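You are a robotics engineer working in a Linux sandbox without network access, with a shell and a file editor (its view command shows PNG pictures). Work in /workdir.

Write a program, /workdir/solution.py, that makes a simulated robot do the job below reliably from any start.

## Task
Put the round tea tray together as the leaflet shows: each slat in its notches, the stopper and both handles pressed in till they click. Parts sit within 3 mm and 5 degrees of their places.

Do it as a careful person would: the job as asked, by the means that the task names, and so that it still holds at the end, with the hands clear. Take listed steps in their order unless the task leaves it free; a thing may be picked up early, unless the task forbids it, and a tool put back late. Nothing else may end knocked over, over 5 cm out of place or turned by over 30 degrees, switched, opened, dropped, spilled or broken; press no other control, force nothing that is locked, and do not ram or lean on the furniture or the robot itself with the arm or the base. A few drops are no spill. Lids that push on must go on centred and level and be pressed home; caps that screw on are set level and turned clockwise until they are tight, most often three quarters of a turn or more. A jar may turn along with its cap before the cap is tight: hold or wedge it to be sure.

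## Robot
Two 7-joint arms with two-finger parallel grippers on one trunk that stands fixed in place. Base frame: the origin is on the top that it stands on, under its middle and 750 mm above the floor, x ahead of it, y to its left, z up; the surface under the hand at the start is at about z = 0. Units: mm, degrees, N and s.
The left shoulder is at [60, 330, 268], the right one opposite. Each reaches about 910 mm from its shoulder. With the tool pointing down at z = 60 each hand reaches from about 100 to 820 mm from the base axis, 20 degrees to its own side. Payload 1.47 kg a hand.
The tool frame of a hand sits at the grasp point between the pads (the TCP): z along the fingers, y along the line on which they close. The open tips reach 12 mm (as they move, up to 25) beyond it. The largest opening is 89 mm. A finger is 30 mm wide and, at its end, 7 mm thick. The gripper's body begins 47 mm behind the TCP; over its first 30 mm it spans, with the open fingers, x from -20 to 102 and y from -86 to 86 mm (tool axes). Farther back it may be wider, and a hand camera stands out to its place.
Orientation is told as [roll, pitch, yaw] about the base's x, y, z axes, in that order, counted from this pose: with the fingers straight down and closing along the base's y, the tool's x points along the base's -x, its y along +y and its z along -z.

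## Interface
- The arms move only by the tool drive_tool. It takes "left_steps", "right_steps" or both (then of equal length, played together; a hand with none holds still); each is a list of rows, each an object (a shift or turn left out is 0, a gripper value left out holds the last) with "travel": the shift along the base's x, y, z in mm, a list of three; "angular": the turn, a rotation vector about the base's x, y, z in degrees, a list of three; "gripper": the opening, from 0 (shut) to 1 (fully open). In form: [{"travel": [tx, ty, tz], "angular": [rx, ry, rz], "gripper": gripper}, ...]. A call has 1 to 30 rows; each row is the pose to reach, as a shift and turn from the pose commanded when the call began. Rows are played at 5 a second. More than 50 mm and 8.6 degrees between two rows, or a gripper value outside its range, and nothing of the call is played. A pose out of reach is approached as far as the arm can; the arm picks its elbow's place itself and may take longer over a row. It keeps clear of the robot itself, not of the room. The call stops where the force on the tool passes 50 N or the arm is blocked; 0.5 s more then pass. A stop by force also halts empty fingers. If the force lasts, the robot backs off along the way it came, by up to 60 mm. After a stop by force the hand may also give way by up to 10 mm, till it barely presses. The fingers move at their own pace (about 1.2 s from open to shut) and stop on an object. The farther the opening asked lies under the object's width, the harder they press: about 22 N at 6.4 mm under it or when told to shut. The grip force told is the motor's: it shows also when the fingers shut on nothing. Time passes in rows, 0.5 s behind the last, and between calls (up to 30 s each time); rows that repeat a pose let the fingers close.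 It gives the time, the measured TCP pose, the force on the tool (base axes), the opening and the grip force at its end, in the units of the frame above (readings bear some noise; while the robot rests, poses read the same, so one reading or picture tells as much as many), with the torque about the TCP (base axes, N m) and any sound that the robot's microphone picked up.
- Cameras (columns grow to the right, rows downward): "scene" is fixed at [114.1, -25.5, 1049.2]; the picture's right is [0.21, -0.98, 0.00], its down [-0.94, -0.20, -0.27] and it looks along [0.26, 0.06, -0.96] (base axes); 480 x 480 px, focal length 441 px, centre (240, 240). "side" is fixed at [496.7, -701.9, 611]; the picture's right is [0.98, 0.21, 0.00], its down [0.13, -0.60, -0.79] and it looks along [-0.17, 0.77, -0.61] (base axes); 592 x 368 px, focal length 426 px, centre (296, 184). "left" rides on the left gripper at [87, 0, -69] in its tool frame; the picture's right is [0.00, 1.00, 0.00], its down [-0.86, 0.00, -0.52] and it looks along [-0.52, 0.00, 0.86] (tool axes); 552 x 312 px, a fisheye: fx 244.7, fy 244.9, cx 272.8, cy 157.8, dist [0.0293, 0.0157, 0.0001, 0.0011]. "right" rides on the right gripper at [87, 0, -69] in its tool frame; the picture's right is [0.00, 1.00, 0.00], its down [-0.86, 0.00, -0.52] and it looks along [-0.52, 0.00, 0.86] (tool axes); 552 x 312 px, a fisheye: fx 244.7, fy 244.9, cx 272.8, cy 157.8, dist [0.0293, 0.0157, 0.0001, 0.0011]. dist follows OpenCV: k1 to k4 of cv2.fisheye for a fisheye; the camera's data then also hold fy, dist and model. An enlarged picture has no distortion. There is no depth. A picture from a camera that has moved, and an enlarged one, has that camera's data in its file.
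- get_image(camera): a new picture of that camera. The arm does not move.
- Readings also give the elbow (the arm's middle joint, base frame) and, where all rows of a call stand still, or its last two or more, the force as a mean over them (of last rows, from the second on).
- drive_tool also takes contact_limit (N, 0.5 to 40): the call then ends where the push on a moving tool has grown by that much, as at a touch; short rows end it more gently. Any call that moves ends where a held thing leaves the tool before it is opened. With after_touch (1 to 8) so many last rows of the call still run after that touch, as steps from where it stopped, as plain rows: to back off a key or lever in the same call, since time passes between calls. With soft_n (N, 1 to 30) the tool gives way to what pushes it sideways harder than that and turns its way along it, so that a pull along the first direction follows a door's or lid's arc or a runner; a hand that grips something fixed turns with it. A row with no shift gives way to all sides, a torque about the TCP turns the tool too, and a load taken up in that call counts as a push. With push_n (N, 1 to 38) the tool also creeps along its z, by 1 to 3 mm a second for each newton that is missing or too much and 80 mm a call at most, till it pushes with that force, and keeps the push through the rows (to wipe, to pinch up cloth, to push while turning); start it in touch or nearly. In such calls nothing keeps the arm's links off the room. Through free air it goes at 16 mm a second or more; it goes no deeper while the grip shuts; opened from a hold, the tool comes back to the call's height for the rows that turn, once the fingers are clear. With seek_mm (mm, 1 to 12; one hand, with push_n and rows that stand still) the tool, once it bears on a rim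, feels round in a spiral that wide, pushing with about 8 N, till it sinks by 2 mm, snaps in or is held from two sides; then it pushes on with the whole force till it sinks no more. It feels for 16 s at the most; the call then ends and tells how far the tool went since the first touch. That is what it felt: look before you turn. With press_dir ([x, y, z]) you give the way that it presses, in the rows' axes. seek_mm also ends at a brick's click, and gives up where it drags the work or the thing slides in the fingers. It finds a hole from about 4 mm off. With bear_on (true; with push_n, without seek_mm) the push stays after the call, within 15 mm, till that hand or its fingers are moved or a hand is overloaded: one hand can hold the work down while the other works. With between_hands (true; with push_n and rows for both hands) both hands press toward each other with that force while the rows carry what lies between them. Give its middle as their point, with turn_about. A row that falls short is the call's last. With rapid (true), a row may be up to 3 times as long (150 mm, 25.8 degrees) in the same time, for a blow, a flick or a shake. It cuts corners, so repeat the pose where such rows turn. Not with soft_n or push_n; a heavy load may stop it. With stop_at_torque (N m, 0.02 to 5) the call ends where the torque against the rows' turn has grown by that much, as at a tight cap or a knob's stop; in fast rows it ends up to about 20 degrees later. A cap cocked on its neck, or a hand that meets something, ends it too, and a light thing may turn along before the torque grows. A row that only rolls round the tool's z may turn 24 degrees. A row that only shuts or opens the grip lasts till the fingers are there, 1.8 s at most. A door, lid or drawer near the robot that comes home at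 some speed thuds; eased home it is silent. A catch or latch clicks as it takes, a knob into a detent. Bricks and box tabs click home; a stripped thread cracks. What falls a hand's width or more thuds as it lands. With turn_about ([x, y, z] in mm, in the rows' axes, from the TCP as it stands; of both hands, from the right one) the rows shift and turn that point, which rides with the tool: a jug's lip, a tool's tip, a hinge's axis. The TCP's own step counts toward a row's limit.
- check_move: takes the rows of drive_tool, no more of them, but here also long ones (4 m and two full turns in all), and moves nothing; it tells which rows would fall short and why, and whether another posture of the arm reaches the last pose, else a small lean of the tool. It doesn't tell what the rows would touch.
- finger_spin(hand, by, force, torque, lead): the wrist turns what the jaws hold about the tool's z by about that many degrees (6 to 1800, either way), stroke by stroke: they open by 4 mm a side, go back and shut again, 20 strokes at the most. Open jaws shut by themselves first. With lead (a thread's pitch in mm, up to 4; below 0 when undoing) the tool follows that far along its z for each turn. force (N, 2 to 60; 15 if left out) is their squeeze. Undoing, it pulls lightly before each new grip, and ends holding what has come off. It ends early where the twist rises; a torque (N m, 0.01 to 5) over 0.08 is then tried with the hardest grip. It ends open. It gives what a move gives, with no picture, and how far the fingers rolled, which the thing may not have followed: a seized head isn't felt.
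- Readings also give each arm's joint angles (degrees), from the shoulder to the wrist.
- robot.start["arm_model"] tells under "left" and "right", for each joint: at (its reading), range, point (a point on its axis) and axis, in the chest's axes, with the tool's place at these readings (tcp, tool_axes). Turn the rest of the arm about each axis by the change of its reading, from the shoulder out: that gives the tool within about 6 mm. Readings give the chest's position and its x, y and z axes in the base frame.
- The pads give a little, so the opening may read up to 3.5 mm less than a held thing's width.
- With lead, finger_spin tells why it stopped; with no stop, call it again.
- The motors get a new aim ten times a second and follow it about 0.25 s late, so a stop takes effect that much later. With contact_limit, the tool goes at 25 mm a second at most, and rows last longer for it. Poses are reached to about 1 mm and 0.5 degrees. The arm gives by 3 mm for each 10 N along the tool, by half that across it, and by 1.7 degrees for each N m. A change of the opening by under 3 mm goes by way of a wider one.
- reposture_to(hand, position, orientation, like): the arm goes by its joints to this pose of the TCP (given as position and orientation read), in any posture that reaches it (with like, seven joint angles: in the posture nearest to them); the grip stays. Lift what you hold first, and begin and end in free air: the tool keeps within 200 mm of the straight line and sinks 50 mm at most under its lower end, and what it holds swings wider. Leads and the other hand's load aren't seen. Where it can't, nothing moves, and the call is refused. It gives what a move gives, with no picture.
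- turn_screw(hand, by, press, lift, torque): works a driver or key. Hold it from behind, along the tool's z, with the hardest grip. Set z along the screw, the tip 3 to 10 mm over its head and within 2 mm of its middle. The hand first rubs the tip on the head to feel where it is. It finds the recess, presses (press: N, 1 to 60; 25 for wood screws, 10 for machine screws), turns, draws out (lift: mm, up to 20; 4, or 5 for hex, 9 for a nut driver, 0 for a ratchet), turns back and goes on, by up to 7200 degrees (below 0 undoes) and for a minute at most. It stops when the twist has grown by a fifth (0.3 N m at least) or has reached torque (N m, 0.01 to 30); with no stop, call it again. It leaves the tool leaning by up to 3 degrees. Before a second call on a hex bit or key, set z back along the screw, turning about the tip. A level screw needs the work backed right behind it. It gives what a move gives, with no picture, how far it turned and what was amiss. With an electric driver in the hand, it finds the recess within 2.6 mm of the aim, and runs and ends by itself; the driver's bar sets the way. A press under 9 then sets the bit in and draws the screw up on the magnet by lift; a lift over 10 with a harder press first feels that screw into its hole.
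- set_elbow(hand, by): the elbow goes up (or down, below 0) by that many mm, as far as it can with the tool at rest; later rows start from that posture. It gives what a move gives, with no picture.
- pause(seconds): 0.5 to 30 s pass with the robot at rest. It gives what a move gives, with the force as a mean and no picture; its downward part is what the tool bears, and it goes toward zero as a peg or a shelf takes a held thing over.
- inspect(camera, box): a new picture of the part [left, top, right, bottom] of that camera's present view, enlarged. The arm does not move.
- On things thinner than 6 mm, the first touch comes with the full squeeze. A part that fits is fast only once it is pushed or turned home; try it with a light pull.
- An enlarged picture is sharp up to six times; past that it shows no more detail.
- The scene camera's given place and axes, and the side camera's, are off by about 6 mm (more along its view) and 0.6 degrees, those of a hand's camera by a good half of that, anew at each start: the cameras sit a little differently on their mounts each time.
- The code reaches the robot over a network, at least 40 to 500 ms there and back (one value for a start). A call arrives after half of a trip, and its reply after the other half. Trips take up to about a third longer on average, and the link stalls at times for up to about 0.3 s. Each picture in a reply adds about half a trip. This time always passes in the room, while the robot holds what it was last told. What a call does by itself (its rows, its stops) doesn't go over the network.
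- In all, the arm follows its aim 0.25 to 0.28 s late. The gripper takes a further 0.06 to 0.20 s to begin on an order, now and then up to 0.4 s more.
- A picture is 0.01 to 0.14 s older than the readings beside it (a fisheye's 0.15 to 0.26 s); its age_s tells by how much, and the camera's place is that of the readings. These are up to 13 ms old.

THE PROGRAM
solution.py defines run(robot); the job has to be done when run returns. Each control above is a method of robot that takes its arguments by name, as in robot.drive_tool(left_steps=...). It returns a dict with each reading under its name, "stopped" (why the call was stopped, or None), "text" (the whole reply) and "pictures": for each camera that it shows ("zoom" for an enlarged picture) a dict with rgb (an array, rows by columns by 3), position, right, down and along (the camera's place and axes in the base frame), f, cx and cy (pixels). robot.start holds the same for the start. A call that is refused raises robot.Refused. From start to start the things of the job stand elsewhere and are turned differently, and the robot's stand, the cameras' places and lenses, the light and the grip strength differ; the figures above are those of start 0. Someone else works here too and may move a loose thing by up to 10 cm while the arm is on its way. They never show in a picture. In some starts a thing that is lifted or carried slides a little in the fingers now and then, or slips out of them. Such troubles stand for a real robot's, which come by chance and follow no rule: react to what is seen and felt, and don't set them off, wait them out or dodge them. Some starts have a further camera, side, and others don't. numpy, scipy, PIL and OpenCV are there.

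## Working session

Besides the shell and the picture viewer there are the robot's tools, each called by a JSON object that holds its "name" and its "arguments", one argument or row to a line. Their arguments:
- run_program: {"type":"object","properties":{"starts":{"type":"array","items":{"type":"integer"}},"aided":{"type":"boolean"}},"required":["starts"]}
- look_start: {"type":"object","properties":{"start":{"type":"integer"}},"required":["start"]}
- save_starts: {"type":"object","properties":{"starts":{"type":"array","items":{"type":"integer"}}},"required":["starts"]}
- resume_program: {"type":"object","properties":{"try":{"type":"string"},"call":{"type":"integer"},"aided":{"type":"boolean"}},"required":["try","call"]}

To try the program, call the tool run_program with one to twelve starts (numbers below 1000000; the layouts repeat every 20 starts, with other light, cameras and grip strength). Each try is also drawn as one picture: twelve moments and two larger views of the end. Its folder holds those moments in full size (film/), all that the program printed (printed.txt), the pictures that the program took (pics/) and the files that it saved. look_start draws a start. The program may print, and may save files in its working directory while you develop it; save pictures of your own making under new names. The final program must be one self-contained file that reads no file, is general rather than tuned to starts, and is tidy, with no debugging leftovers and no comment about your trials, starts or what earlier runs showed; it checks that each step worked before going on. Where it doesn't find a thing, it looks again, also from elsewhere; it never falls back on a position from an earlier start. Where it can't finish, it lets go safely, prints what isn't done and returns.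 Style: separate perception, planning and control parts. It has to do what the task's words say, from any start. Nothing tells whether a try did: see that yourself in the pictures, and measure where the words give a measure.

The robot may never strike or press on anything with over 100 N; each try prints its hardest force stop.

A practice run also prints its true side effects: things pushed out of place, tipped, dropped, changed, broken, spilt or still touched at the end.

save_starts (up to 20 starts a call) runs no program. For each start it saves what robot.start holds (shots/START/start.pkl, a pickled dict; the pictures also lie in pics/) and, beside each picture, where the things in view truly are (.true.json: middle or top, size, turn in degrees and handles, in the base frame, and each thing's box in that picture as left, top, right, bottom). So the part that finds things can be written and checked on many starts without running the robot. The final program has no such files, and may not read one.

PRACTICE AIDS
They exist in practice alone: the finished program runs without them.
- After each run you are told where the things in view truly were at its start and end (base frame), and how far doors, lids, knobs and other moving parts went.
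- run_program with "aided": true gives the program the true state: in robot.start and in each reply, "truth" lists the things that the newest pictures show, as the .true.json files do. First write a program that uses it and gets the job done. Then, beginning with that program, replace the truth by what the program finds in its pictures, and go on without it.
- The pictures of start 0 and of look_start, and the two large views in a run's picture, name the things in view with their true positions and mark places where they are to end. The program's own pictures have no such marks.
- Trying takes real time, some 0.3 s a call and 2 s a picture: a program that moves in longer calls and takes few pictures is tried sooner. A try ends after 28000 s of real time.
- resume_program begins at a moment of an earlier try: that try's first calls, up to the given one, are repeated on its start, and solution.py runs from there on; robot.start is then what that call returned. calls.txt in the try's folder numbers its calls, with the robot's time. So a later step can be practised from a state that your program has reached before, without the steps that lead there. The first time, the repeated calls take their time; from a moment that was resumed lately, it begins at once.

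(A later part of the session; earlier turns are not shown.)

```bash
cd /workdir; ls src; cat src/60_job*
```

```text
00_head.py
10_geometry.py
20_shapes.py
30_perception.py
40_planning.py
45_bench.py
50_control.py
60_job.py
# ======================================================================
# The job: the steps, each of which is checked, and the ways back from a setback
# ======================================================================

ATTEMPTS = 16
# Survey stations on one side: the camera's x and y, and the x on the table at which it looks.
STATIONS = ((430, 130, 400), (470, 330, 500), (400, 330, 290))
STATION_SHIFTS = ((0, 0), (-50, -40), (30, 30))
# Waiting places of a tool, from its shoulder: ahead, outward and up.
WAITING = ((250, 0, 70), (270, 90, 130), (150, 220, 90), (300, 30, 170), (60, 280, 120))
SEATED = 2.8                    # mm above its place from which on a part has entered its seat
PRESS_FORCES = (8, 8, 12, 18, 26)
SEAT_SIZE = (6.0, 4.2, 3.6)     # how far off a long part may seem in its seat, along its own axes
SEAT_ANGLE = 4.2


def surroundings(fit, margin=18):
    """Points round a part, for framing it in a picture."""
    return fit.box(margin).corners()[0]


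class Team:
    """Both hands at the bench: getting about, and looking."""

    def __init__(self, robot):
        self.link = Link(robot)
        self.hands = [Hand(self.link, "right"), Hand(self.link, "left")]
        self.bench = Bench([hand.arm for hand in self.hands], [hand.q for hand in self.hands])
        self.link.on_snap = self.bench.heed

    def partner(self, hand):
        return self.hands[hand is self.hands[0]]

    def nearest(self, point):
        """Both hands, the one whose shoulder is nearer first."""
        return sorted(self.hands, key=lambda hand: np.linalg.norm(hand.arm.shoulder - point))

    def space(self, hand, alone=False):
        other = self.partner(hand)
        return Space(hand.arm, self.bench.airspace(), hand.opening, hand.load,
                     None if alone else other.arm.obstacle(other.q, other.load))

    def step_aside(self, hand, coming=None):
        """Sends a hand to a waiting place that is clear of the other arm, also in a posture that this is to take."""
        space, other = self.space(hand), self.partner(hand)
        future = other.arm.obstacle(other.q if coming is None else coming, other.load)
        for room, (ahead, outward, up) in itertools.product((40, 15), WAITING):
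            T = pose(hand.arm.shoulder + (ahead, np.sign(hand.arm.shoulder[1]) * outward, up), tool_rotation(180))
            there = gap(T, hand.T)[0] < 10
            q = hand.q if there else space.posture(T, 5)
            if q is not None and hand.arm.room(q, future) > room:
                return None if there else hand.travel(space, q)
        raise Blocked(f"the {hand.side} hand finds no place to wait")

    def withdraw(self):
        """Draws both hands back into free air."""
        for hand in sorted(self.hands, key=lambda hand: hand.held is not None):
            space = self.space(hand)
            if space.clearances(hand.q).min() < 0:
                if not hand.held:
                    hand.open_to(hand.opening + LEAST_SPARE)
                    hand.feel(backed(hand.aim, 60), 8, 8)
                hand.feel(shifted(hand.aim, max(5 - space.hand_room(hand.aim), 1) * Z), 8, 8)

    def go(self, hand, q, alone=True):
        """Takes a hand to a posture, if alone then once the other is out of its way; tells whether it got there."""
        try:
            if alone:
                self.step_aside(self.partner(hand), q)
            hand.travel(self.space(hand), q)
        except Bumped as bump:
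            self.bench.fixed = self.bench.fixed.plus([bump.points[~self.bench.near_tray(bump.points)]], 10)
            self.withdraw()
            return False
        except Blocked:
            return False
        return True

    def views(self, hand, points, distance, count, taken=(), options=CLOSE_VIEWS, apart=25, alone=True, hidden=None):
        """The pictures taken so far of some points, and more from other directions till there are count;
        hidden may rule out places of the camera. Beside the other hand, the arm makes no wide swings."""
        space, views, target = self.space(hand, alone), list(taken), points.mean(0)
        shields = [] if alone else [self.partner(hand).boxes]
        for yaw, pitch, farther in options:
            if len(views) >= count:
                break
            T = viewpoint(target, distance * farther, heading(target - hand.arm.shoulder) + 180 + yaw, pitch)
            eye = (T @ CAMERA_MOUNT)[:3, 3]
            if any(angle_between(eye - target, view.T[:3, 3] - target) < apart for view in views) \
                    or self.bench.fixed.clearance(np.linspace(target, eye, 20)[5:]).min() < 0 \
                    or any(shield.hides(points, eye).mean() > 0.3 for shield in shields) or (hidden and hidden(eye)):
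                continue
            q = space.posture(T, 10, near=hand.q)
            if q is not None and (alone or np.abs(q - hand.q).max() < 100) and self.go(hand, q, alone):
                views.append(hand.look(points, shields))
        return views

    def survey(self, shift, stereo=False):
        """Pictures of the whole table; with stereo, three at each station from which heights can be told."""
        stations = []
        for hand, (x, y, ahead) in itertools.product(self.hands, STATIONS):
            outward = np.sign(hand.arm.shoulder[1]) * Y
            R = tool_rotation(180, 31.2 + np.degrees(np.arctan2(ahead - x, 450)))
            T = pose(np.array([x + shift[0], 0, 450]) + (y + shift[1]) * outward - R @ CAMERA_MOUNT[:3, 3], R)
            steps = [shifted(T, -40 * X), shifted(T, -40 * outward)] if stereo else []
            q = self.space(hand, alone=True).posture(T, 5, then=steps)
            if q is not None and self.go(hand, q):
                stations.append([hand.look()])
                for step in steps:
                    hand.line(step, 45)
                    stations[-1].append(hand.look())
        return stations

    def prepare(self):
        """Finds the tub and what stands around it, calibrates both cameras on the tub, and spots the parts."""
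        for hand in self.hands:
            q = hand.arm.raised(hand.q, 335)
            if q is not None:
                hand.hop(q)
        for shift in STATION_SHIFTS:
            stations = self.survey(shift, stereo=True)
            self.bench.tub = spot_tub([views[0] for views in stations]) if len(stations) > 3 else None
            if self.bench.tub is not None:
                break
        else:
            raise Setback("the tub was not found")
        self.bench.take_in(np.vstack([tall_points(views) for views in stations]), margin=14)
        for hand in self.hands:
            self.calibrate(hand)
        self.bench.take_in(np.vstack([tall_points(views) for views in stations]), margin=4)
        overview = [views[0] for views in stations]
        self.bench.clutter, self.bench.greys = clutter_map(overview), grey_things(overview)
        self.bench.loose = spot_parts(overview, [place.shape for place in self.bench.places], self.bench.may_hold_parts)
        self.bench.bound()

    def tub_outline(self):
        return apply(self.bench.tub, ring(125, 25, 16))

    def calibrate(self, hand):
        for distance in (270, 310, 250):
            views = self.views(hand, self.tub_outline(), distance, 5, options=ROUND_VIEWS, apart=15)
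            fit = measure_tub(self.bench.tub, views, rough=True, calibrate=True)
            if len(views) >= 3 and fit.support > 0.55:
                hand.camera_error, self.bench.tub = fit.mount, fit.T
                return
            self.spot_tub_again()
        raise Setback(f"the {hand.side} camera could not be calibrated")

    def spot_tub_again(self):
        for shift in STATION_SHIFTS:
            T = spot_tub([views[0] for views in self.survey(shift)])
            if T is not None:
                self.bench.tub = min((T @ S for S in HALF_TURN), key=lambda T: gap(T, self.bench.tub)[1])
                return
        raise Setback("the tub was not found")

    def find_tub(self, hand, count=2, taken=()):
        """Measures the tub anew, seeking it over the whole table if it has gone; returns the pictures."""
        for _ in range(3):
            views = self.views(hand, self.tub_outline(), 250, count, taken, apart=35)
            fit = max((measure_tub(self.bench.tub, views, self.bench.covers(), rough) for rough in (False, True)),
                      key=lambda fit: fit.support)
            if fit.support > 0.5:
                self.bench.tub = fit.T
                return views
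            self.spot_tub_again()
            taken = ()
        raise Setback("the tub could not be measured")

    def spot_on_tray(self, shape):
        """Looks for a part that has fallen on the tray."""
        bench, views = self.bench, self.find_tub(self.hands[0], 3)
        for view in views:
            view.shields += [fit.box() for fit in bench.fitted_parts() if fit.shape.coloured_like(shape)]
        for found in spot_parts(views, [shape], bench.on_tray, bench.solids(), level=TUB_HEIGHT + 7):
            bench.loose = [fit for fit in bench.loose if fit.shape is not shape or not bench.on_tray(fit.T[:3, 3])]
            bench.loose.append(found)

    def spot_parts_again(self, missing, shift):
        """Surveys the table anew for the missing parts that were not yet measured from close by,
        and looks on the tray for the first of them."""
        bench, overview = self.bench, [views[0] for views in self.survey(shift)]
        if overview:
            bench.loose, bench.greys = [fit for fit in bench.loose if fit.measured], grey_things(overview)
            wanted = list((Counter(missing) - Counter(fit.shape for fit in bench.loose)).elements())
            bench.loose += spot_parts(overview, wanted, bench.may_hold_parts, bench.solids())
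        if bench.fitted:
            self.spot_on_tray(missing[0])

    def close_views(self, fit):
        """Two pictures of a loose part, if possible from where the tub hides little of it."""
        def hidden(eye):
            return any(screen.hides(apply(fit.T, fit.shape.outline), eye).mean() > 0.25 for screen in screens)

        views = []
        for screens, hand in itertools.product((self.bench.screens(fit), []), self.nearest(fit.T[:3, 3])):
            views = self.views(hand, surroundings(fit, 22), 166 + 0.4 * fit.shape.size[0], 2, views, hidden=hidden)
        return views

    def measure(self, rough, missing):
        """Books a loose part as close pictures show it; returns it, or None if it is not there, and the pictures."""
        bench, views = self.bench, self.close_views(rough)
        fit = measure_part(rough, views, bench.covers(rough) + bench.screens(rough), missing, bench.solids())
        bench.loose = [other for other in bench.loose if other is not rough] + [fit] * (fit is not None)
        if fit is None and rough.measured and bench.on_tray(rough.T[:3, 3]):
            self.spot_on_tray(rough.shape)
        return fit, views

    def find_part(self, shape, missing):
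        """A closely measured part of a shape, with its pictures; missing lists all shapes not yet fitted."""
        bench, shifts = self.bench, list(STATION_SHIFTS)
        for _ in range(12):
            known = [fit for fit in bench.loose if fit.shape is shape]
            if not known and len(shifts) < len(STATION_SHIFTS):
                known = [fit for fit in bench.loose if not fit.measured and fit.shape.resembles(shape)]
            if known:
                rough = min(known, key=lambda fit: bench.rank(fit) + abs(fit.shape.size[0] - shape.size[0]) / 50)
                fit, views = self.measure(rough, missing)
                if fit and fit.shape is shape:
                    return fit, views
            elif shifts:
                self.spot_parts_again(missing, shifts.pop(0))
        for fit in bench.loose:
            fit.measured = False
        raise Lost("it was not found")


class Fitter(Team):
    """Picks up the parts, passes them between the hands, and fits them."""

    def clicked(self, place):
        return self.bench.snaps.get(place)

    def missing(self):
        return [place for place in self.bench.places if place not in self.bench.fitted]

    def missing_shapes(self):
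        return [place.shape for place in self.missing()]

    def place_for(self, shape):
        return next(place for place in self.missing() if place.shape is shape)

    def holder(self):
        return next((hand for hand in self.hands if hand.held), None)

    def fetch(self, fit, views):
        """Returns a hand that has picked up a part. Where there is no room for the fingers, the part is nudged;
        if that has not helped, its neighbour is picked up instead."""
        hand, neighbour = self.pick(fit, views), self.bench.neighbour(fit)
        if hand is None and neighbour and self.bench.cramped:
            neighbour, views = self.measure(neighbour, self.missing_shapes())
            hand = neighbour and self.pick(neighbour, views)
        if hand is None:
            self.bench.cramped = True
            self.make_room(fit)
            raise Setback("it lay too close to something to be gripped")
        return hand

    def pick(self, fit, views):
        """Picks up a measured part; returns the hand that holds it, or None if no grip was found."""
        planner, hands = Planner(self.bench, without=fit), {hand.arm: hand for hand in self.nearest(fit.T[:3, 3])}
        for _ in range(0 if self.bench.hemmed_in(fit) else 5):
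            arm, reach = planner.picking(list(hands), fit, self.place_for(fit.shape))
            if reach is None:
                break
            hands[arm].open_to(reach.opening)
            if self.go(hands[arm], reach.q) and hands[arm].can_reach(reach.T):
                self.grasp(hands[arm], reach, fit, views, planner)
                return hands[arm]
            self.bench.mishaps.append(reach.T)
        return None

    def touch(self, fit, planner, way=0 * Z, behind=False):
        """Sets a hand's shut finger tips on a part or behind it; returns the hand, or None if neither gets there."""
        for hand in self.nearest(fit.T[:3, 3]):
            for reach in itertools.islice(planner.touches(hand.arm, fit, way, behind), 0 if hand.held else 3):
                hand.open_to(0)
                if not self.go(hand, reach.q) or not hand.can_reach(reach.T):
                    continue
                if not hand.feel(shifted(reach.T, 15 * Z), 8, 3):
                    hand.feel(shifted(reach.T, (0 if behind else -5) * Z), 1.2, 3)
                if hand.T[2, 3] - reach.T[2, 3] < 5:
                    return hand
                self.bench.mishaps.append(reach.T)
                hand.line(shifted(hand.aim, 50 * Z), 15)
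        return None

    def slide(self, fit, planner, way, behind=False):
        """Slides a part a level way with the shut finger tips, and books about how far it went;
< truncated lines 298-381 >
...n a hand. The other hand's camera looks too if the part seems to have slid
        or did not go in, and at a handle, whose pins one camera cannot place well enough."""
        hand.check_hold()
        held, tool, firm = hand.held, hand.T, None
        expected = tool @ held.T
        fit = measure_held(held.shape, expected, tool, held.width, views)
        if len(views) == 1:
            firm = check_held(held.shape, expected, tool, views[0])
            if firm.support < max(0.45, fit.support - 0.1) or gap(firm.T, expected)[0] > 1.8:
                firm = None
            if firm is None or held.setbacks or held.shape is HANDLE:
                around = surroundings(hand.part, 14)
                views = self.views(self.partner(hand), around, 210, 3, views, apart=35, alone=False)
                fit = measure_held(held.shape, expected, tool, held.width, views)
        if fit.support > 0.4 and len(views) > 1:
            held.T = inv(tool) @ fit.T
        elif firm:
            held.T = inv(tool) @ blend(expected, firm.T, 0.6)
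        else:
            raise Misheld("it was not made out in the fingers")

    def pass_over(self, giver, place):
        """Passes a part to the other hand, and returns that."""
        taker, held = self.partner(giver), giver.held
        passings = Planner(self.bench).passings(giver.arm, taker.arm, place, held.T, held.width)
        for giving, taking in itertools.islice(passings, 4):
            taker.open_to(taking.opening)
            if self.go(giver, giving.q) and self.go(taker, taking.q, alone=False):
                break
        else:
            raise Misheld("it cannot be fitted from this grip")
        around, grip = surroundings(giver.part), taking.grip
        views = [giver.look(around, [taker.boxes]), taker.look(around, [giver.boxes])]
        if held.shape.kind == "slat":
            upright, rolled = (measure_held(held.shape, giver.part.T @ spin(roll * X), giver.T, held.width, views)
                               for roll in (0, 90))
            if rolled.support > upright.support + 0.1:
                held.roll_over()
        self.examine(giver, views)
        T = min((giver.part.T @ S @ grip.T for S in held.shape.symmetries), key=lambda T: gap(T, taking.T)[1])
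        if gap(T, taking.T)[1] > 20 or not hands_clear(inv(giver.T) @ T, held.width, grip.width, 1.0):
            raise Setback("it sits otherwise in the fingers than planned")
        self.bench.mishaps.append(giving.T)
        if taker.line(backed(T, 50), 15) or taker.feel(backed(T, 14), 10, 4) or taker.feel(T, 2, 3):
            raise Setback("the taking hand met something")
        giver.check_hold()
        taker.close_on(held.shape, grip, T)
        giver.let_go(SPARE_OPENING)
        giver.line(backed(giver.aim, 50), 20)
        taker.check_hold()
        self.bench.mishaps.pop()
        return taker

    def line_up(self, hand, place):
        """Brings a part over its place and measures both there; returns the hand and its tool pose for fitting."""
        for _ in range(6):
            reach = Planner(self.bench).fitting(hand.arm, place, hand.held.T, hand.held.width)
            if reach is None:
                hand = self.pass_over(hand, place)
                continue
            if not self.go(hand, reach.q):
                self.bench.mishaps.append(reach.T)
                continue
            view = hand.look()
            self.examine(hand, [view])
            tub = measure_tub(self.bench.tub, [view], self.bench.covers() + [hand.part.box()], turn=0.3)
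            if tub.support < 0.4 or gap(tub.T, self.bench.tub)[0] > 2.5:
                self.find_tub(hand)
                continue
            self.bench.tub = blend(self.bench.tub, tub.T, 0.6)
            aims = Planner(self.bench).aims(place, hand.held.T, hand.held.width)
            T = min(aims, key=lambda T: gap(T, reach.T)[1], default=None)
            if T is not None and gap(T, reach.T)[1] < 25:
                return hand, T
        raise Misheld("it could not be lined up with its place")

    def lower(self, hand, place, T):
        """Lowers a held part toward tool pose T, with a light push where it rubs; tells whether it is in its seat."""
        def seated():
            hand.check_hold()
            return hand.T[2, 3] - T[2, 3] < max(SEATED, place.depth - 6.5) or self.clicked(place)

        for _ in range(3):
            hand.feel(shifted(T, -4 * Z), 1.0, 6)
            if seated():
                return True
            height = hand.T[2, 3]
            hand.line(shifted(hand.aim, -2.5 * Z), 1.0, rest=3)
            if hand.force[2] > 2.5 or height - hand.T[2, 3] < 1:
                break
        if place.clicks and not seated():
            hand.seek()
        return seated()

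    def seat(self, hand, place, T):
        """Brings a held part into its seat. Where it catches, it is tried again on the side to which it is pushed."""
        hand.line(shifted(T, (hand.T[2, 3] - T[2, 3]) * Z), 15)
        if hand.feel(shifted(T, (place.depth + 4) * Z), 6, 4):
            hand.check_hold()
            raise Setback("it met something above its place")
        aside = np.zeros(3)
        for guess in (X, -X) if place.clicks else (X, -X, Y, -Y, 0 * X):
            if self.lower(hand, place, shifted(T, aside)):
                return
            push = hand.force * (1, 1, 0)
            aside = aside + 1.2 * unit(push) if np.linalg.norm(push) > 1.3 else 1.8 * self.bench.tub[:3, :3] @ guess
            hand.line(shifted(hand.aim, (T[2, 3] + place.depth + 5 - hand.T[2, 3]) * Z), 4)
            hand.line(shifted(T, aside + (place.depth + 2.5) * Z))
        raise Setback("it did not go in")

    def press(self, hand, place):
        """Presses straight down, harder each time, till a snap fit has clicked; eases off first if that has popped."""
        top = hand.T[2, 3]
        for force in PRESS_FORCES:
            if self.clicked(place) or hand.T[2, 3] < top - 14:
                return
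            if self.clicked(place) is not None:
                hand.line(shifted(hand.aim, 3 * Z), 1.5)
                self.bench.snaps[place], force = None, PRESS_FORCES[0]
            hand.feel(shifted(hand.aim, -(5 + 0.6 * force) * Z), 1.0, force)

    def insert(self, hand, place, T):
        """Seats a part, presses it home if it is to click, lets go, and books it."""
        if place.clicks:
            self.bench.snaps[place] = None
        self.seat(hand, place, T)
        if place.clicks:
            self.press(hand, place)
        elif hand.force[2] > 2.5:
            hand.line(shifted(hand.aim, (hand.T[2, 3] - hand.aim[2, 3]) * Z))
        hand.let_go(LEAST_SPARE if place.shape.kind == "slat" else SPARE_OPENING)
        hand.line(shifted(hand.aim, 35 * Z), 20)
        self.bench.fitted[place] = inv(self.bench.tub) @ self.bench.goal(place)
        self.secure()

    def secure(self):
        """Presses with shut finger tips on each fitted part that has not clicked or has popped open again.
        One that does not click then is booked as loose."""
        for place in list(self.bench.fitted):
            if place.clicks and not self.clicked(place):
                fit = Fit(self.bench.goal(place), place.shape)
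                self.bench.unbook(place, fit)
                hand = self.touch(fit, Planner(self.bench, without=fit))
                if hand:
                    self.press(hand, place)
                    hand.line(shifted(hand.aim, 50 * Z), 15)
                if not self.clicked(place):
                    raise Misheld(f"a {place.shape.name} did not click")
                self.bench.book(place, fit)

    def judge(self, place, views, rough=None):
        """A long part's pose near its place, and whether it sits in its seat there."""
        goal = self.bench.tub @ place.T
        fit = measure_fitted(place.shape, goal, views, self.bench.covers(place, rough))
        offset = np.linalg.norm(apply(inv(goal), fit.T[:3, 3]) / SEAT_SIZE)
        return fit, fit.support > 0.4 and offset < 1 and place.shape.error(fit.T, goal)[1] < SEAT_ANGLE

    def fell_in(self, rough, views):
        """Books a long part as fitted if it has fallen straight into its seat; tells whether it has.
        A slat that lies askew there is first rubbed toward its place."""
        for place in self.missing():
            distance, angle = rough.shape.error(rough.T, self.bench.tub @ place.T)
            if place.shape is rough.shape and place.shape.long and distance < 8 and angle < 30:
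                fit, sits = self.judge(place, views, rough)
                if sits:
                    rough.T = fit.T
                    self.bench.book(place, rough)
                    return True
                if place.shape.kind == "slat" and not self.bench.nudged:
                    way = (self.bench.goal(place) - rough.T)[:3, 3] * (1, 1, 0)
                    self.bench.nudged.append((way, False))
                    if self.slide(rough, Planner(self.bench, without=rough), way):
                        raise Setback("it lay askew in its notches")
        return False

    def confirm(self, hand, place):
        """Looks at a part that was let go in its place, and books it as it is found: fitted, or loose again."""
        views = self.find_tub(hand, 2, [hand.look()])
        if not place.clicks and not self.verify(place, views, hand):
            raise Setback("it does not sit in its place")

    def verify(self, place, views, hand):
        """Books a part as the pictures, and more of them if in doubt, show it; tells whether it sits in its place."""
        fit, sits = self.judge(place, views)
        if not sits:
            fit, sits = self.judge(place, self.find_tub(hand, len(views) + 2, views))
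        if sits:
            self.bench.fitted[place] = inv(self.bench.tub) @ fit.T
        else:
            self.bench.unbook(place, fit)
        return sits

    def put_down(self, hand):
        """Lays the held part on the table, if possible so that it can then be taken in a grip that serves."""
        held, planner, place = hand.held, Planner(self.bench), self.place_for(hand.held.shape)
        restings = partial(planner.restings, hand.arm, held.shape, held.T, held.width)
        options = list(restings(level=True)) or list(restings(level=False))
        handy = (reach for reach in options[:10]
                 if planner.picking(self.bench.arms, Fit(reach.T @ held.T, held.shape), place, any_grip=False)[0])
        for reach in itertools.islice(itertools.chain(handy, options), 6):
            if self.go(hand, reach.q):
                if not hand.feel(shifted(reach.T, 25 * Z), 5, 3):
                    hand.feel(shifted(reach.T, -8 * Z), 1.5, 3)
                self.bench.loose.append(hand.part)
                hand.let_go(SPARE_OPENING)
                hand.line(shifted(hand.aim, 50 * Z), 20)
                return

    def recover(self, setback):
        """Gets ready for a new attempt. A part that is held badly is laid down; so is one that will not go in,
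        and the tray is then searched for another that lies in its way."""
        try:
            if isinstance(setback, Dropped):
                self.bench.forget(setback.shape)
            self.withdraw()
            hand = self.holder()
            if hand:
                hand.check_hold()
                held = hand.held
                held.setbacks += 1
                if isinstance(setback, Misheld) or held.setbacks > 2:
                    self.put_down(hand)
                if held.setbacks > 2 and not hand.held:
                    self.spot_on_tray(held.shape)
        except (Dropped, Misheld) as further:
            self.recover(further)
        except Setback:
            self.withdraw()

    def attempt(self, place):
        """One go at finding, picking up and fitting a part."""
        hand = self.holder()
        if hand is None:
            fit, views = self.find_part(place.shape, self.missing_shapes())
            if self.fell_in(fit, views):
                return
            hand = self.fetch(fit, views)
        self.secure()
        if hand.held.shape is not place.shape:
            raise Misheld(f"a {hand.held.shape.name} has to be laid aside first")
        hand, T = self.line_up(hand, place)
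        self.insert(hand, place, T)
        self.confirm(hand, place)

    def fill(self, place):
        """Fits one part, after any earlier one that has come loose; tells whether that worked."""
        attempts = ATTEMPTS
        while attempts > 0 and place not in self.bench.fitted:
            try:
                self.attempt(self.missing()[0])
            except Setback as setback:
                print(f"{place.shape.name}: {setback}")
                attempts -= setback.weight
                self.recover(setback)
        return place in self.bench.fitted

    def review(self):
        """Looks over the tray; slats that are out of their seats are booked as loose."""
        with suppress(Misheld):
            self.secure()
        hand = self.hands[0]
        views = self.find_tub(hand, 3)
        for place in list(self.bench.fitted):
            if place.shape.kind == "slat":
                self.verify(place, views, hand)

    def true_up(self, limit):
        """Slides back the slat that lies farthest off its place, if by over limit mm; tells whether it did."""
        slat, way = self.bench.stray_slat()
        slat.T = shifted(slat.T, 2 * Z)
        return np.linalg.norm(way) > limit and self.slide(slat, Planner(self.bench), way)

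    def assemble(self, places, limit):
        """Fills places in their order till a review finds the parts seated and the slats true; tells whether it did."""
        for rounds_left in range(4, -1, -1):
            if not all(self.fill(place) for place in self.missing() if place in places):
                return False
            self.review()
            if not set(self.missing()) & set(places) and not (rounds_left and self.true_up(limit)):
                return True
        return False

    def finish(self):
        """Lays down what is still held, and takes both hands away from the table."""
        self.recover(Misheld())
        for hand in self.hands:
            with suppress(Setback):
                self.step_aside(hand)


def run(robot):
    fitter = Fitter(robot)
    try:
        fitter.prepare()
        if fitter.assemble([place for place in fitter.bench.places if place.shape is not HANDLE], limit=2.0):
            fitter.assemble(fitter.bench.places, limit=2.6)
    except (Setback, ValueError, cv2.error) as error:
        print(f"Stopped: {error}")
    finally:
        fitter.finish()
    missing = [shape.name for shape in fitter.missing_shapes()]
    if missing:
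        print(f"Not fitted: {', '.join(missing)}")
    elif np.linalg.norm(fitter.bench.stray_slat()[1]) > 3:
        print("All parts are fitted, but a slat seems to lie over 3 mm off its place.")
    else:
        print("The tray is put together.")
```

```bash
cd /workdir; cat src/45_bench*
```

```text
# ======================================================================
# Planning: what is known of the table, and the choice of grips
# ======================================================================

LOW_THINGS = 56.0       # the parts, the tub and their holders all stay under this height
SPIRE_HEIGHT = 265.0    # tall things are given this height at least, as a thin top such as an open lid may go unseen
SPARE_OPENING, LEAST_SPARE = 9.0, 3.7
NUDGE, LONG_NUDGE = 18.0, 32.0      # how far a part is moved to make room for the fingers; a long one lengthwise
MISHAP_COST = 3.0
BASE_SIZES = (85, 62), (74, 190)        # radius and height of the foot and the column of an arm


class Bench:
    """What is known of the table: the tub, the parts and what stands around them."""

    def __init__(self, arms, postures):
        self.arms, self.places = arms, leaflet()
        self.side = max(np.max([arm.balls(q)[0][:, 1] + arm.radii for arm, q in zip(arms, postures)]), 475)
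        self.stands = [column(POST, POST_RADIUS, 900)]
        self.stands += [column(arm.shoulder[:2], *size) for arm in arms for size in BASE_SIZES]
        self.fixed = Terrain((-700, self.side)).at_least(280, 200).at_least(400, 550)
        self.tall, self.greys, self.margin = np.empty((0, 3)), np.empty((0, 3)), 0
        self.tub, self.loose, self.fitted = None, [], {}
        self.snaps = {place: None for place in self.places if place.clicks}     # last heard to close, or to pop open
        self.clutter = None
        self.mishaps = []                       # tool poses at which something went wrong
        self.doubted = pose()                   # where a part was last missed just before the grip
        self.start_afresh()

    def start_afresh(self):
        """Clears the notes on the trouble with getting hold of a part."""
        self.bumps = []                         # what the fingers came down on
        self.misses = []                        # the widths of the grips that did not close on it
        self.nudged = []                        # the nudges given
        self.cramped = False                    # whether the fingers found no room

    def take_in(self, tall, margin):
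        """Replaces the cautious guess at the surroundings by the tall points that were seen."""
        known = [arm.shoulder for arm in self.arms] + [self.tub[:3, 3]]
        self.tall = solid_points(tall[cKDTree(np.array(known)[:, :2]).query(tall[:, :2])[0] > 122])
        self.margin = margin
        self.bound()

    def bound(self):
        """Fences the table in at a wall that was seen, or else not far beyond the parts."""
        spread = np.vstack([fit.cloud for fit in self.loose]).max(0) if self.loose else np.array([520, 560])
        tall = self.tall[self.tall[:, 2] > LOW_THINGS]
        wall = tall[(tall[:, 1] > 460) & (tall[:, 0] < 520), 1]
        side = max(np.median(wall) - 12 if len(wall) else spread[1] + 55, self.side)
        spires = tall[(tall[:, 2] > 175) & (tall[:, 0] < 560) & (tall[:, 1] < 460)]
        spires[:, 2] = np.maximum(spires[:, 2] + 15, SPIRE_HEIGHT)
        self.fixed = Terrain((-700, side)).plus([tall], self.margin).filled(71).plus([spires], 25).plus(self.stands, 2)
        self.fixed = self.fixed.at_least(400, max(spread[0] + 110, 660))

    def may_hold_parts(self, points):
        """Whether points lie on the open table, near enough to the tub and off the known parts."""
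        taken = self.fixed.plus([fit.cloud + 99 * Z for fit in self.fitted_parts() + self.loose], 3)
        return (self.tub_distance(points) < 560) & (taken.clearance(points * (1, 1, 0) + (LOW_THINGS + 8) * Z) > 0)

    def fitted_parts(self):
        return [Fit(self.tub @ T, place.shape) for place, T in self.fitted.items()]

    def solids(self):
        return [fit.box() for fit in self.fitted_parts()]

    def book(self, place, fit):
        """Counts a loose part as fitted."""
        self.loose.remove(fit)
        self.fitted[place] = inv(self.tub) @ fit.T

    def unbook(self, place, fit):
        """Counts a fitted part as loose again."""
        del self.fitted[place]
        self.loose.append(fit)

    def heed(self, closed, tools):
        """Puts the sound of a snap fit down to the place under the lower tool at the tray,
        or else to the nearest place that can have made it."""
        def doubt(place):
            distance = np.linalg.norm((self.goal(place)[:3, 3] - tools[tools[:, 2].argmin()])[:2])
            covered = place.shape is STOPPER and any(other.shape.kind == "slat" for other in self.fitted)
            return covered, distance > 40 and bool(self.snaps[place]) == closed, distance

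        tools = tools[self.near_tray(tools)]
        if len(tools):
            self.snaps[min(self.snaps, key=doubt)] = closed

    def forget(self, shape):
        self.loose = [fit for fit in self.loose if fit.shape is not shape]

    def neighbour(self, fit):
        """The loose part that lies closest to one, if it may be in the fingers' way."""
        gaps = {other: other.box().distance(fit.cloud).min() for other in self.loose if other is not fit}
        return min((other for other in gaps if gaps[other] < 16), key=gaps.get, default=None)

    def base_distance(self, spot):
        return min(np.linalg.norm(spot - arm.shoulder[:2]) for arm in self.arms)

    def on_tray(self, points):
        """Whether points lie in the tub, or over it or its ears."""
        x, y, z = np.moveaxis(np.abs(apply(inv(self.tub), points)), -1, 0)
        return (np.hypot(x, y) < TUB_RADIUS + 3) | ((x < 45) & (y < 128) & (z > TUB_HEIGHT))

    def tub_distance(self, points):
        return np.linalg.norm(points[..., :2] - self.tub[:2, 3], axis=-1)

    def near_tray(self, points):
        return np.zeros(len(points), bool) if self.tub is None else self.tub_distance(points) < 190

    def screens(self, fit):
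        """The tub as boxes, if a loose part lies beside it."""
        return [] if self.on_tray(fit.T[:3, 3]) else [tub_boxes().at(self.tub)]

    def covers(self, *without):
        """Boxes round the fitted and the long parts but some, for telling what they hide."""
        parts = [Fit(self.tub @ T, place.shape) for place, T in self.fitted.items() if place not in without]
        return [fit.box() for fit in parts + [fit for fit in self.loose if fit.shape.long] if fit not in without]

    def terrain(self, without=None, berth=2):
        """Everything on the table but one part, and but the board or cloth on which that lies."""
        if self.tub is None:
            return self.fixed
        tray = [apply(self.tub, tub_skin())] + [apply(self.goal(place), place.shape.skin) for place in self.fitted]
        handles = [fit.cloud for fit in self.fitted_parts() if fit.shape is HANDLE]
        others = [fit.cloud for fit in self.loose if fit is not without]
        if without is None or without.cloud[:, 2].min() < 4:
            others.append(self.greys)
        return self.fixed.plus(tray + self.bumps, 0).plus(others, berth).plus(handles, 8)

    def airspace(self):
        return self.terrain().at_least(LOW_THINGS)

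    def goal(self, place):
        """The pose for a part. The bearers have play along their slots, and the slats follow their notches."""
        if place.shape.kind != "slat":
            return self.tub @ place.T
        sides = np.array([BEARER_Y, -BEARER_Y])
        slats = [T[0, 3] - other.T[0, 3] + (sides - T[1, 3]) * T[0, 0] / T[1, 0]
                 for other, T in self.fitted.items() if other.shape.kind == "slat"]
        bearers = [T[0, 3] for other, T in self.fitted.items() if other.shape is BEARER]
        left, right = np.mean(slats, 0) if slats else bearers
        skew = np.clip(np.degrees((right - left) / (2 * BEARER_Y)), -3, 3)
        return self.tub @ shifted(place.T, (left + right) / 2 * X) @ spin(skew * Z)

    def stray_slat(self):
        """The fitted slat that lies farthest from its place, and the way there. Sideways they all move as one."""
        ways = {place: (place.T - T)[:3, 3] for place, T in self.fitted.items() if place.shape.kind == "slat"}
        place = max(ways, key=lambda place: abs(ways[place][1]))
        sideways = np.median([way[0] for way in ways.values()])
        return Fit(self.tub @ self.fitted[place], place.shape), self.tub[:3, :3] @ (sideways, ways[place][1], 0)

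    def rank(self, fit):
        """Lower for the loose part that is better taken first; one that lies on the tray must go first."""
        failures = sum(np.linalg.norm(T[:2, 3] - fit.T[:2, 3]) < 25 for T in self.mishaps)
        return 0.3 * (failures // 3) - fit.support - 10 * self.on_tray(fit.T[:3, 3])

    def hemmed_in(self, fit):
        """Whether the fingers have come down more than once on something beside a part."""
        return sum(fit.box().distance(bump).min() < 25 for bump in self.bumps) > 1

    def doubt_obstacles(self, fit):
        """Forgets the low things that were thought to lie beside a part, and the grips that have failed."""
        self.greys = self.greys[fit.box().distance(self.greys) > 40]
        self.bumps, self.misses, self.mishaps = [], [], []

    def wariness(self, T):
        """A cost for tool poses near which something went wrong."""
        gaps = (gap(T, other) for other in self.mishaps)
        return MISHAP_COST * sum(distance < 12 and angle < 20 for distance, angle in gaps)


def viewpoint(target, distance, yaw, pitch):
    """The tool pose from which the hand camera looks at a target."""
    R = tool_rotation(yaw, pitch)
    return pose(target - R @ (distance * CAMERA_MOUNT[:3, :3] @ unit((0, -0.07, 1)) + CAMERA_MOUNT[:3, 3]), R)


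CLOSE_VIEWS = sorted(itertools.product(range(-140, 141, 20), (0, 20, 40, 55, -15, -30), (1, 1.25, 1.5, 1.9)),
                     key=lambda view: (view[0] / 70) ** 2 + ((view[1] - 10) / 35) ** 2 + 6 * view[2])
ROUND_VIEWS = [(-110, 5, 1), (-55, 50, 1), (0, 0, 1), (55, 50, 1), (110, 5, 1), (55, -10, 1), (-55, -10, 1), (0, 35, 1)]


def awkwardness(arm, T):
    """From 0 to 1, how far the wrist has to roll from the middle of its range."""
    return angle_between(T[:3, 0] * (1, 1, 0), (T[:3, 3] - arm.shoulder) * (1, 1, 0)) / 180


def backed(T, distance):
    """A tool pose drawn back along the fingers."""
    return T @ pose(-distance * Z)


def hands_clear(taker, held_width, taken_width, margin=2.4):
    """Whether a second tool, at pose taker in the first one's frame, can come and take over without touching."""
    moments = [(held_width, taken_width + SPARE_OPENING, backed(taker, d)) for d in (0, 15, 40)]
    moments += [(held_width + SPARE_OPENING, taken_width, shifted(taker, d * Z)) for d in (0, 15, 40)]
    return all(gripper_boxes(first).distance(apply(T, gripper_skin(round(second)))).min() > margin
               for first, second, T in moments)


@lru_cache(maxsize=None)
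def tilted(shape, grip, roll):
    """The tool in a part's frame when a grip is tilted across it, and how wide the part then is between the fingers."""
    if not roll:
        return grip.T, grip.width
    tip = tip_reach(grip.width)
    T = swung(grip.T, apply(grip.T, (tip - 2) * Z), roll * grip.T[:3, 0])
    x, y, z = apply(inv(T), shape.skin).T
    between = np.r_[y[(np.abs(x) < HALF_FINGER) & (z < tip)], 0]
    return T @ pose((between.min() + between.max()) / 2 * Y), max(np.ptp(between), grip.width)


@dataclass
class Reach:
    """A tool pose, the pose in free air from which the tool goes there straight, and the posture at that."""
    T: np.ndarray
    hover: np.ndarray
    q: np.ndarray
    grip: Grip = None
    opening: float = None


class Planner:
    """Chooses grips, and the poses for picking, passing and fitting a part."""

    def __init__(self, bench, without=None):
        self.bench, self.ground, self.air = bench, bench.terrain(without), bench.airspace()
        self.fits_in = lru_cache(None)(lambda arm, place, grip: bool(self.fitting(arm, place, inv(grip.T), grip.width)))

    def aims(self, place, held, width):
        """The tool poses that put a part, held at pose held, in its place and leave room for the fingers."""
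        close = Space(None, self.ground, width + 2)
        poses = (self.bench.goal(place) @ S @ inv(held) for S in place.shape.symmetries)
        return [T for T in poses if T[2, 2] < -0.68 and close.hand_room(T) > -1.5]

    def fitting(self, arm, place, held, width):
        """How an arm fits a part that it holds, or None."""
        space = Space(arm, self.air, width, apply(held, place.shape.outline))
        for T in sorted(self.aims(place, held, width), key=lambda T: awkwardness(arm, T) + self.bench.wariness(T)):
            hover = shifted(T, max(LOW_THINGS + 8 - apply(T, space.skin)[:, 2].min(), 20) * Z)
            q = space.posture(hover, 4, then=[T])
            if q is not None:
                return Reach(T, hover, q)
        return None

    def passings(self, giver, taker, place, held, width):
        """Yields the reaches of two arms for passing a part into a grip in which it can be fitted."""
        load = apply(held, place.shape.outline)
        space = Space(giver, self.air, width, load)
        usable = (grip for grip in place.shape.grips if grip.fits and hands_clear(held @ grip.T, width, grip.width)
                  and self.fits_in(taker, place, grip))
        for grip in itertools.islice(usable, 6):
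            for T in self._meetings(giver, taker, held, held @ grip.T):
                q = space.posture(T, 15, then=[backed(T, 75)])
                if q is None:
                    continue
                theirs, other = T @ held @ grip.T, giver.obstacle(q, load)
                near = Space(taker, self.air, grip.width + SPARE_OPENING, other=other, hands_meet=True)
                far = Space(taker, self.air, grip.width + SPARE_OPENING, other=other)
                taken = near.posture(backed(theirs, 85), 10, then=[theirs])
                if taken is not None and near.hand_room(theirs) > 15 and far.clearances(taken).min() > 0:
                    yield Reach(T, T, q), Reach(theirs, backed(theirs, 85), taken, grip, grip.width + SPARE_OPENING)
                    break

    def _meetings(self, giver, taker, held, theirs):
        """Poses for the giving tool in which both tools come from their own sides, the lower ones first."""
        across = unit(Z - theirs[:3, 2])
        down = unit(Z + theirs[:3, 2] + 0.01 * X) if theirs[2, 2] > -0.95 else X
        own = frame_from(x=across, y=down)
        toward = unit(taker.shoulder - giver.shoulder)
        options, tips = [], (0, 30, -30, 60, -60, 90, 180)
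        for x, z, tip, swing in itertools.product((290, 240), (130, 170, 220), tips, (0, 20, -20)):
            R = rot(swing * Z) @ rot(-tip * Y) @ frame_from(x=toward, y=-Z) @ own.T
            T = pose(np.array([x, self.bench.tub[1, 3] / 2, z]) - R @ held[:3, 3], R)
            options.append((z / 60 + abs(tip) / 40 + abs(swing) / 25 - x / 100 + self.bench.wariness(T), T))
        return [T for _, T in sorted(options, key=lambda option: option[0])[:40]]

    def pickings(self, arm, fit, serves, patience):
        """Yields the reaches for picking up a part in a grip that serves; gives up after some that do not."""
        support = [column(fit.T[:2, 3], 60, max(fit.cloud[:, 2].min() - 1.5, 0))]
        roomy, tight = (ground.plus(support, 2) for ground in (self.ground, self.bench.terrain(fit, berth=0)))
        useless = []
        for T, grip, opening, squeezed in self._holds(arm, fit):
            if grip in useless or len(useless) > patience:
                continue
            space, close = Space(arm, self.air, opening), Space(arm, tight if squeezed else roomy, opening)
            hover = backed(T, max((LOW_THINGS + 8 - apply(T, space.skin)[:, 2].min()) / -T[2, 2], 45))
            clear = all(close.hand_room(blend(T, hover, share)) > -1 for share in (0, 0.2, 0.4, 0.7))
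            q = space.posture(hover, 4, then=[T, *self.lifting(T, fit)]) if clear else None
            if q is not None and serves(grip):
                yield Reach(T, hover, q, grip, opening)
            elif q is not None:
                useless.append(grip)

    def _holds(self, arm, fit):
        """Tool poses from above with their grips and openings, and whether the fingers are to squeeze in
        close by other parts; the best first. Some are tilted across the part."""
        options = []
        for grip, roll in itertools.product(fit.shape.grips, (0, 10, -10, 18, -18)):
            if roll and (fit.shape is STOPPER or grip.width > 20):
                continue
            T, width = tilted(fit.shape, grip, roll)
            T = fit.T @ T
            if T[2, 2] > -0.69:
                continue
            wariness = self.bench.wariness(T) + MISHAP_COST * self.bench.misses.count(grip.width)
            if wariness < 2 * MISHAP_COST:
                slant = (angle_between(T[:3, 2], -Z) / 25) ** 2 + abs(roll) / 2.5
                cost = grip.cost + slant + awkwardness(arm, T) + wariness
                options += [(cost + extra, T, grip, width + spare, spare == LEAST_SPARE)
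                            for extra, spare in ((0, SPARE_OPENING), (4, LEAST_SPARE + 1), (10, LEAST_SPARE))]
        return [option[1:] for option in sorted(options, key=lambda option: option[0])]

    def picking(self, arms, fit, place, any_grip=True):
        """An arm and its reach for a part: in a grip in which it is fitted, or else passed to the
        other arm, or else in any grip, to lay it where it is easier to take."""
        def direct(arm, grip):
            return grip.fits and self.fits_in(arm, place, grip)

        def passed(arm, grip):
            return any(self.passings(arm, arms[arm is arms[0]], place, inv(grip.T), grip.width))

        demands = [(direct, 30), (passed, 10)] + [(lambda *_: True, 0)] * any_grip
        for (serves, patience), arm in itertools.product(demands, arms):
            for reach in self.pickings(arm, fit, partial(serves, arm), patience):
                return arm, reach
        return None, None

    def lifting(self, T, fit):
        """The tool poses that lift a part; the last but one just clears its holder. Before that, a part under the
        tub's ear is drawn out, and a handle that stands aslant is set upright, as a pin may be cocked in a socket.
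        From beside an arm's base the part leaves the way the tool came."""
        cloud, poses = apply(inv(self.bench.tub), fit.cloud), [T]
        under = cloud[(np.abs(cloud[:, 0]) < 35) & (np.abs(cloud[:, 1]) > 93) & (np.abs(cloud[:, 1]) < 118)]
        slant = angle_between(fit.T[:3, 2], Z)
        if len(under) and under[:, 2].max() < TUB_HEIGHT - 9:
            outward = np.sign(under[0, 1]) * (119 - np.abs(under[:, 1]).min()) * self.bench.tub[:3, 1]
            poses += [shifted(T, 4 * Z), shifted(T, 4 * Z + outward)]
        elif fit.shape is HANDLE and 4 < slant < 30:
            pin = max(apply(fit.T, [(s * HOLE_X, 0, -18) for s in (1, -1)]), key=lambda point: point[2])
            poses.append(swung(T, pin, slant * unit(np.cross(fit.T[:3, 2], Z))))
        clear, rise = shifted(poses[-1], 9 * Z), max(LOW_THINGS - fit.cloud[:, 2].min(), 16)
        by_base = self.bench.base_distance(fit.T[:2, 3]) < 150
        return poses[1:] + [clear, backed(clear, rise / -T[2, 2]) if by_base else shifted(clear, rise * Z)]

    def touches(self, arm, fit, way=0 * Z, behind=False):
        """Yields the reaches that set the shut finger tips on a part, or else behind it, for going a way from there."""
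        close, options = Space(arm, self.ground, 0), []
        leans = [0 * X] + [lean * axis for lean in (18, 34) for axis in ring(1, 0, 8)] * bool(way.any())
        for turn, lean in itertools.product(range(0, 360, 90), leans):
            R = rot(lean) @ tool_rotation(heading(fit.T[:, 0]) + turn)
            for cost, position in self._behind(fit, R, way) if behind else self._on_top(fit, R, way):
                T, crosswise = pose(position, R), turn % 180 > 0
                cost += awkwardness(arm, T) + self.bench.wariness(T) + np.linalg.norm(lean) / 9
                options.append((cost + (not behind and crosswise == way.any()), T))
        for _, T in sorted(options, key=lambda option: option[0]):
            end = shifted(T, way + 3 * behind * unit(way))
            if all(close.hand_room(blend(T, end, share)) > 0.5 for share in (0, 1, 0.5)):
                hover = shifted(T, max(LOW_THINGS + 8 - apply(T, close.skin)[:, 2].min(), 20) * Z)
                q = Space(arm, self.air, 0).posture(hover, 4, then=[shifted(T, -5 * Z), end])
                if q is not None:
                    yield Reach(T, hover, q)

    @staticmethod
    def _on_top(fit, R, way):
        """Yields costs and places of the tool, turned by R, at which the shut tips stand on a part."""
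        tips, cloud = gripper_skin(0) @ R.T, fit.cloud
        lowest = tips[tips[:, 2] < tips[:, 2].min() + 0.3].mean(0)
        spots = [x * X for x in (0, 25, -25, 35, -35, 60, -60) if abs(x) < fit.shape.size[0] / 2] if fit.shape.long \
            else [(fit.shape.size[2] / 2 - 4) * Z]
        for spot in spots:
            top = apply(fit.T, spot)
            top[2] = cloud[np.linalg.norm(cloud[:, :2] - top[:2], axis=1) < 8, 2].max()
            for ahead in (0, 3, 6) if way.any() else (0,):
                yield ahead / 3 + abs(spot[0]) / 20, top + ahead * unit(way) - lowest

    @staticmethod
    def _behind(fit, R, way):
        """Yields costs and places of the tool, turned by R, at which the shut tips stand just behind a part."""
        axes = frame_from(x=way, z=Z)
        tips, cloud = gripper_skin(0) @ R.T @ axes, fit.cloud @ axes
        low, high = cloud.min(0), cloud.max(0)
        height = low[2] + min(0.45 * (high[2] - low[2]), 9) - tips[:, 2].min()
        tips = tips[tips[:, 2] + height < high[2]]
        for aside in np.array([0, 0.3, -0.3]) * (high[1] - low[1]):
            line = (low[1] + high[1]) / 2 + aside
            back = cloud[np.abs(cloud[:, 1] - line) < np.ptp(tips[:, 1]) / 2, 0].min()
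            yield abs(aside) / 20, axes @ (back - 3 - tips[:, 0].max(), line - tips[:, 1].mean(), height)

    def nudges(self, fit):
        """The ways in which a part is free to be moved, those toward open ground first, and whether it is to be
        pushed from behind or, which is less sure, dragged under the finger tips."""
        along, across = rot(heading(fit.T[:, 0]) * Z).T[:2]
        ways = NUDGE * ring(1, 0, 8)
        if fit.shape.long:
            ways = [s * way for s in (1, -1) for way in (NUDGE * across, LONG_NUDGE * along)]
        foot = apply(fit.T, fit.shape.outline) * (1, 1, 0) + (fit.cloud[:, 2].min() + 3) * Z
        around = (foot[::4, None] + np.vstack([ring(radius, 0, 8) for radius in (4, 12, 22, 40)])).reshape(-1, 3)

        def blocked(points):
            return np.mean(self.ground.clearance(points) < 0)

        def cost(nudge):
            way, behind = nudge
            toward_bumps = sum(unit(bump.mean(0) - fit.T[:3, 3]) @ unit(way) for bump in self.bench.bumps)
            tried = sum(pushed == behind and angle_between(way, other) < 30 for other, pushed in self.bench.nudged)
            return 10 * blocked(around + way) + toward_bumps + 2 * tried - 0.7 * behind

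        free = [way for way in ways if max(blocked(foot + way / 2), blocked(foot + way) - 0.1) < blocked(foot) + 0.1]
        return sorted(itertools.product(free, (True, False)), key=cost)

    def restings(self, arm, shape, held, width, level):
        """Yields the reaches for laying a held part down on bare table, well away from the arms' bases: level, or
        else with the fingers straight down. No more than two have the same heading."""
        axis = held[:3, 0] if abs(held[1, 2]) > 0.7 else held[:3, 2]
        lean, load = level * ((heading(axis[[2, 0]]) + 45) % 90 - 45), apply(held, shape.outline)
        close, space = Space(arm, self.ground, width + SPARE_OPENING + 6, load), Space(arm, self.air, width, load)
        options, cramped, offered = [], self.ground.plus([self.bench.greys], 25), Counter()
        for x, y, yaw in itertools.product(range(-175, 176, 25), range(-300, 301, 30), range(0, 360, 45)):
            R, spot = tool_rotation(yaw) @ rot(-lean * Y), self.bench.tub[:2, 3] + (x, y)
            T = pose(np.r_[spot - (R @ held[:3, 3])[:2], -(space.skin @ R[2]).min()], R)
            if spot[0] > 175 and self.bench.base_distance(spot) > 235:
                laid = apply(T, load)
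                crowding = 100 * self.bench.clutter(laid) + 5 * np.mean(cramped.clearance(laid * (1, 1, 0)) < 0)
                crowding += np.mean(np.maximum(185 - self.bench.tub_distance(laid), 0)) / 20
                options.append((crowding + awkwardness(arm, T) / 2, yaw, T))
        for _, yaw, T in sorted(options, key=lambda option: option[0]):
            hover = shifted(T, (LOW_THINGS + 8) * Z)
            q = space.posture(hover, 4, then=[T]) if offered[yaw] < 2 and close.hand_room(T) > -3 else None
            if q is not None:
                offered[yaw] += 1
                yield Reach(T, hover, q)
```

```bash
cd /workdir; sed -n 295,384p src/60_job*; cat dev/ed.py
```

```text
        if behind:
            hand.feel(shifted(start, way + 3 * unit(way)), 2.5, 4)
            hand.line(shifted(hand.aim, -3 * unit(way)))
            gone = (hand.aim - start)[:3, 3]
        else:
            hand.wipe(way)
        hand.line(shifted(hand.aim, 50 * Z), 15)
        fit.T = shifted(fit.T, gone)
        return True

    def make_room(self, fit):
        """Moves a part a little toward open ground. If it cannot, the next try heeds fewer obstacles."""
        planner = Planner(self.bench, without=fit)
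        for way, behind in planner.nudges(fit):
            if self.slide(fit, planner, way, behind):
                self.bench.nudged.append((way, behind))
                self.bench.bumps, self.bench.misses = [], []
                return
        self.bench.doubt_obstacles(fit)

    def grasp(self, hand, reach, fit, views, planner):
        """From above a part: makes sure that it is still there, unless it was just found there anew,
        then grips it and lifts it."""
        self.bench.mishaps.append(reach.T)
        view, covers = hand.look(surroundings(fit)), self.bench.covers(fit) + self.bench.screens(fit)
        sliding = (20, 20, 0.5, 0.5, 0.5, 15)
        check = fit_part(fit.shape, fit.T, [view], (7, 4, 2.5, 2, 2), freedom=sliding, covers=covers)
        doubtful = check.support < 0.3 or np.linalg.norm(check.T[:2, 3] - fit.T[:2, 3]) > 3.5
        if doubtful and gap(fit.T, self.bench.doubted)[0] > 3:
            self.bench.doubted = fit.T
            raise Setback("it seems to have moved")
        part = fit_part(fit.shape, fit.T, views + [view], (3, 2, 1.5, 1.5), rise=4, covers=covers).on_table()
        T = shifted(reach.T, part[:3, 3] - fit.T[:3, 3])
        if hand.feel(backed(T, 14), 10, 5) or hand.feel(T, 1.5, 3):
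            if (T[:3, 3] - hand.T[:3, 3]) @ T[:3, 2] > (2.0 if fit.shape is HANDLE else 3.5):
                self.bench.bumps.append(hand.touched())
                raise Setback("the fingers met something on the way down")
        self.bench.misses.append(reach.grip.width)
        hand.close_on(fit.shape, reach.grip, T)
        self.bench.misses.pop()
        self.bench.loose.remove(fit)
        self.lift(hand, planner.lifting(hand.aim, fit))
        self.bench.mishaps.pop()
        self.bench.start_afresh()

    def lift(self, hand, poses):
        """Lifts a part through some poses. One that catches, or stays wedged in something, is let go where it lay."""
        start, (*first, clear, high) = hand.aim, poses
        stuck = any(hand.feel(T, 3, 8) for T in first)
        if not stuck:
            hand.feel(clear, 3, 8, rest=4)
            hand.check_hold()
            stuck = (hand.burdened() and not self.work_free(hand, (first or [start])[-1])) or hand.feel(high, 8, 8)
        hand.check_hold()
        if stuck:
            hand.feel(start, 3, 4)
            self.bench.loose.append(hand.part)
            hand.let_go(SPARE_OPENING)
            raise Setback("it is caught on something")

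    def work_free(self, hand, start):
        """Levers a wedged part up about each end in turn and waggles it; tells whether it came free."""
        part, size = start @ hand.held.T, hand.held.shape.size
        for end in (1, -1, 1, -1):
            hand.feel(start, 2, 4)
            foot = apply(part, end * size[0] / 2 * X)
            foot[2] = apply(part, hand.held.shape.corners)[:, 2].min()
            tipped = swung(start, foot, 9 * end * np.cross(Z, part[:3, 0]))
            for yaw in (0, 3.5, -3.5, 0):
                hand.line(swung(tipped, apply(part, end * size[0] / 3 * X), yaw * Z), 1.5)
            hand.feel(shifted(tipped, 8 * Z), 3, 8, rest=4)
            hand.check_hold()
            if not hand.burdened():
                return True
            hand.feel(tipped, 3, 4)
        return False

    def examine(self, hand, views):
        """Measures how a part sits in a hand. The other hand's camera looks too if the part seems to have slid
        or did not go in, and at a handle, whose pins one camera cannot place well enough."""
        hand.check_hold()
        held, tool, firm = hand.held, hand.T, None
        expected = tool @ held.T
        fit = measure_held(held.shape, expected, tool, held.width, views)
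        if len(views) == 1:
            firm = check_held(held.shape, expected, tool, views[0])
            if firm.support < max(0.45, fit.support - 0.1) or gap(firm.T, expected)[0] > 1.8:
                firm = None
            if firm is None or held.setbacks or held.shape is HANDLE:
                around = surroundings(hand.part, 14)
def sub(fn,a,b,n=1):
    s=open(fn).read(); assert s.count(a)>=1,(fn,a); assert n==0 or s.count(a)==n,(fn,a,s.count(a)); open(fn,'w').write(s.replace(a,b))
def between(fn,a,b,new):
    s=open(fn).read(); assert s.count(a)==1,(fn,a,s.count(a)); i=s.index(a); j=s.index(b,i+1) if b else len(s); open(fn,'w').write(s[:i]+new+s[j:])
H,G,S,P,L,B,C,J=['/workdir/src/'+x+'.py' for x in('00_head','10_geometry','20_shapes','30_perception','40_planning','45_bench','50_control','60_job')]
```

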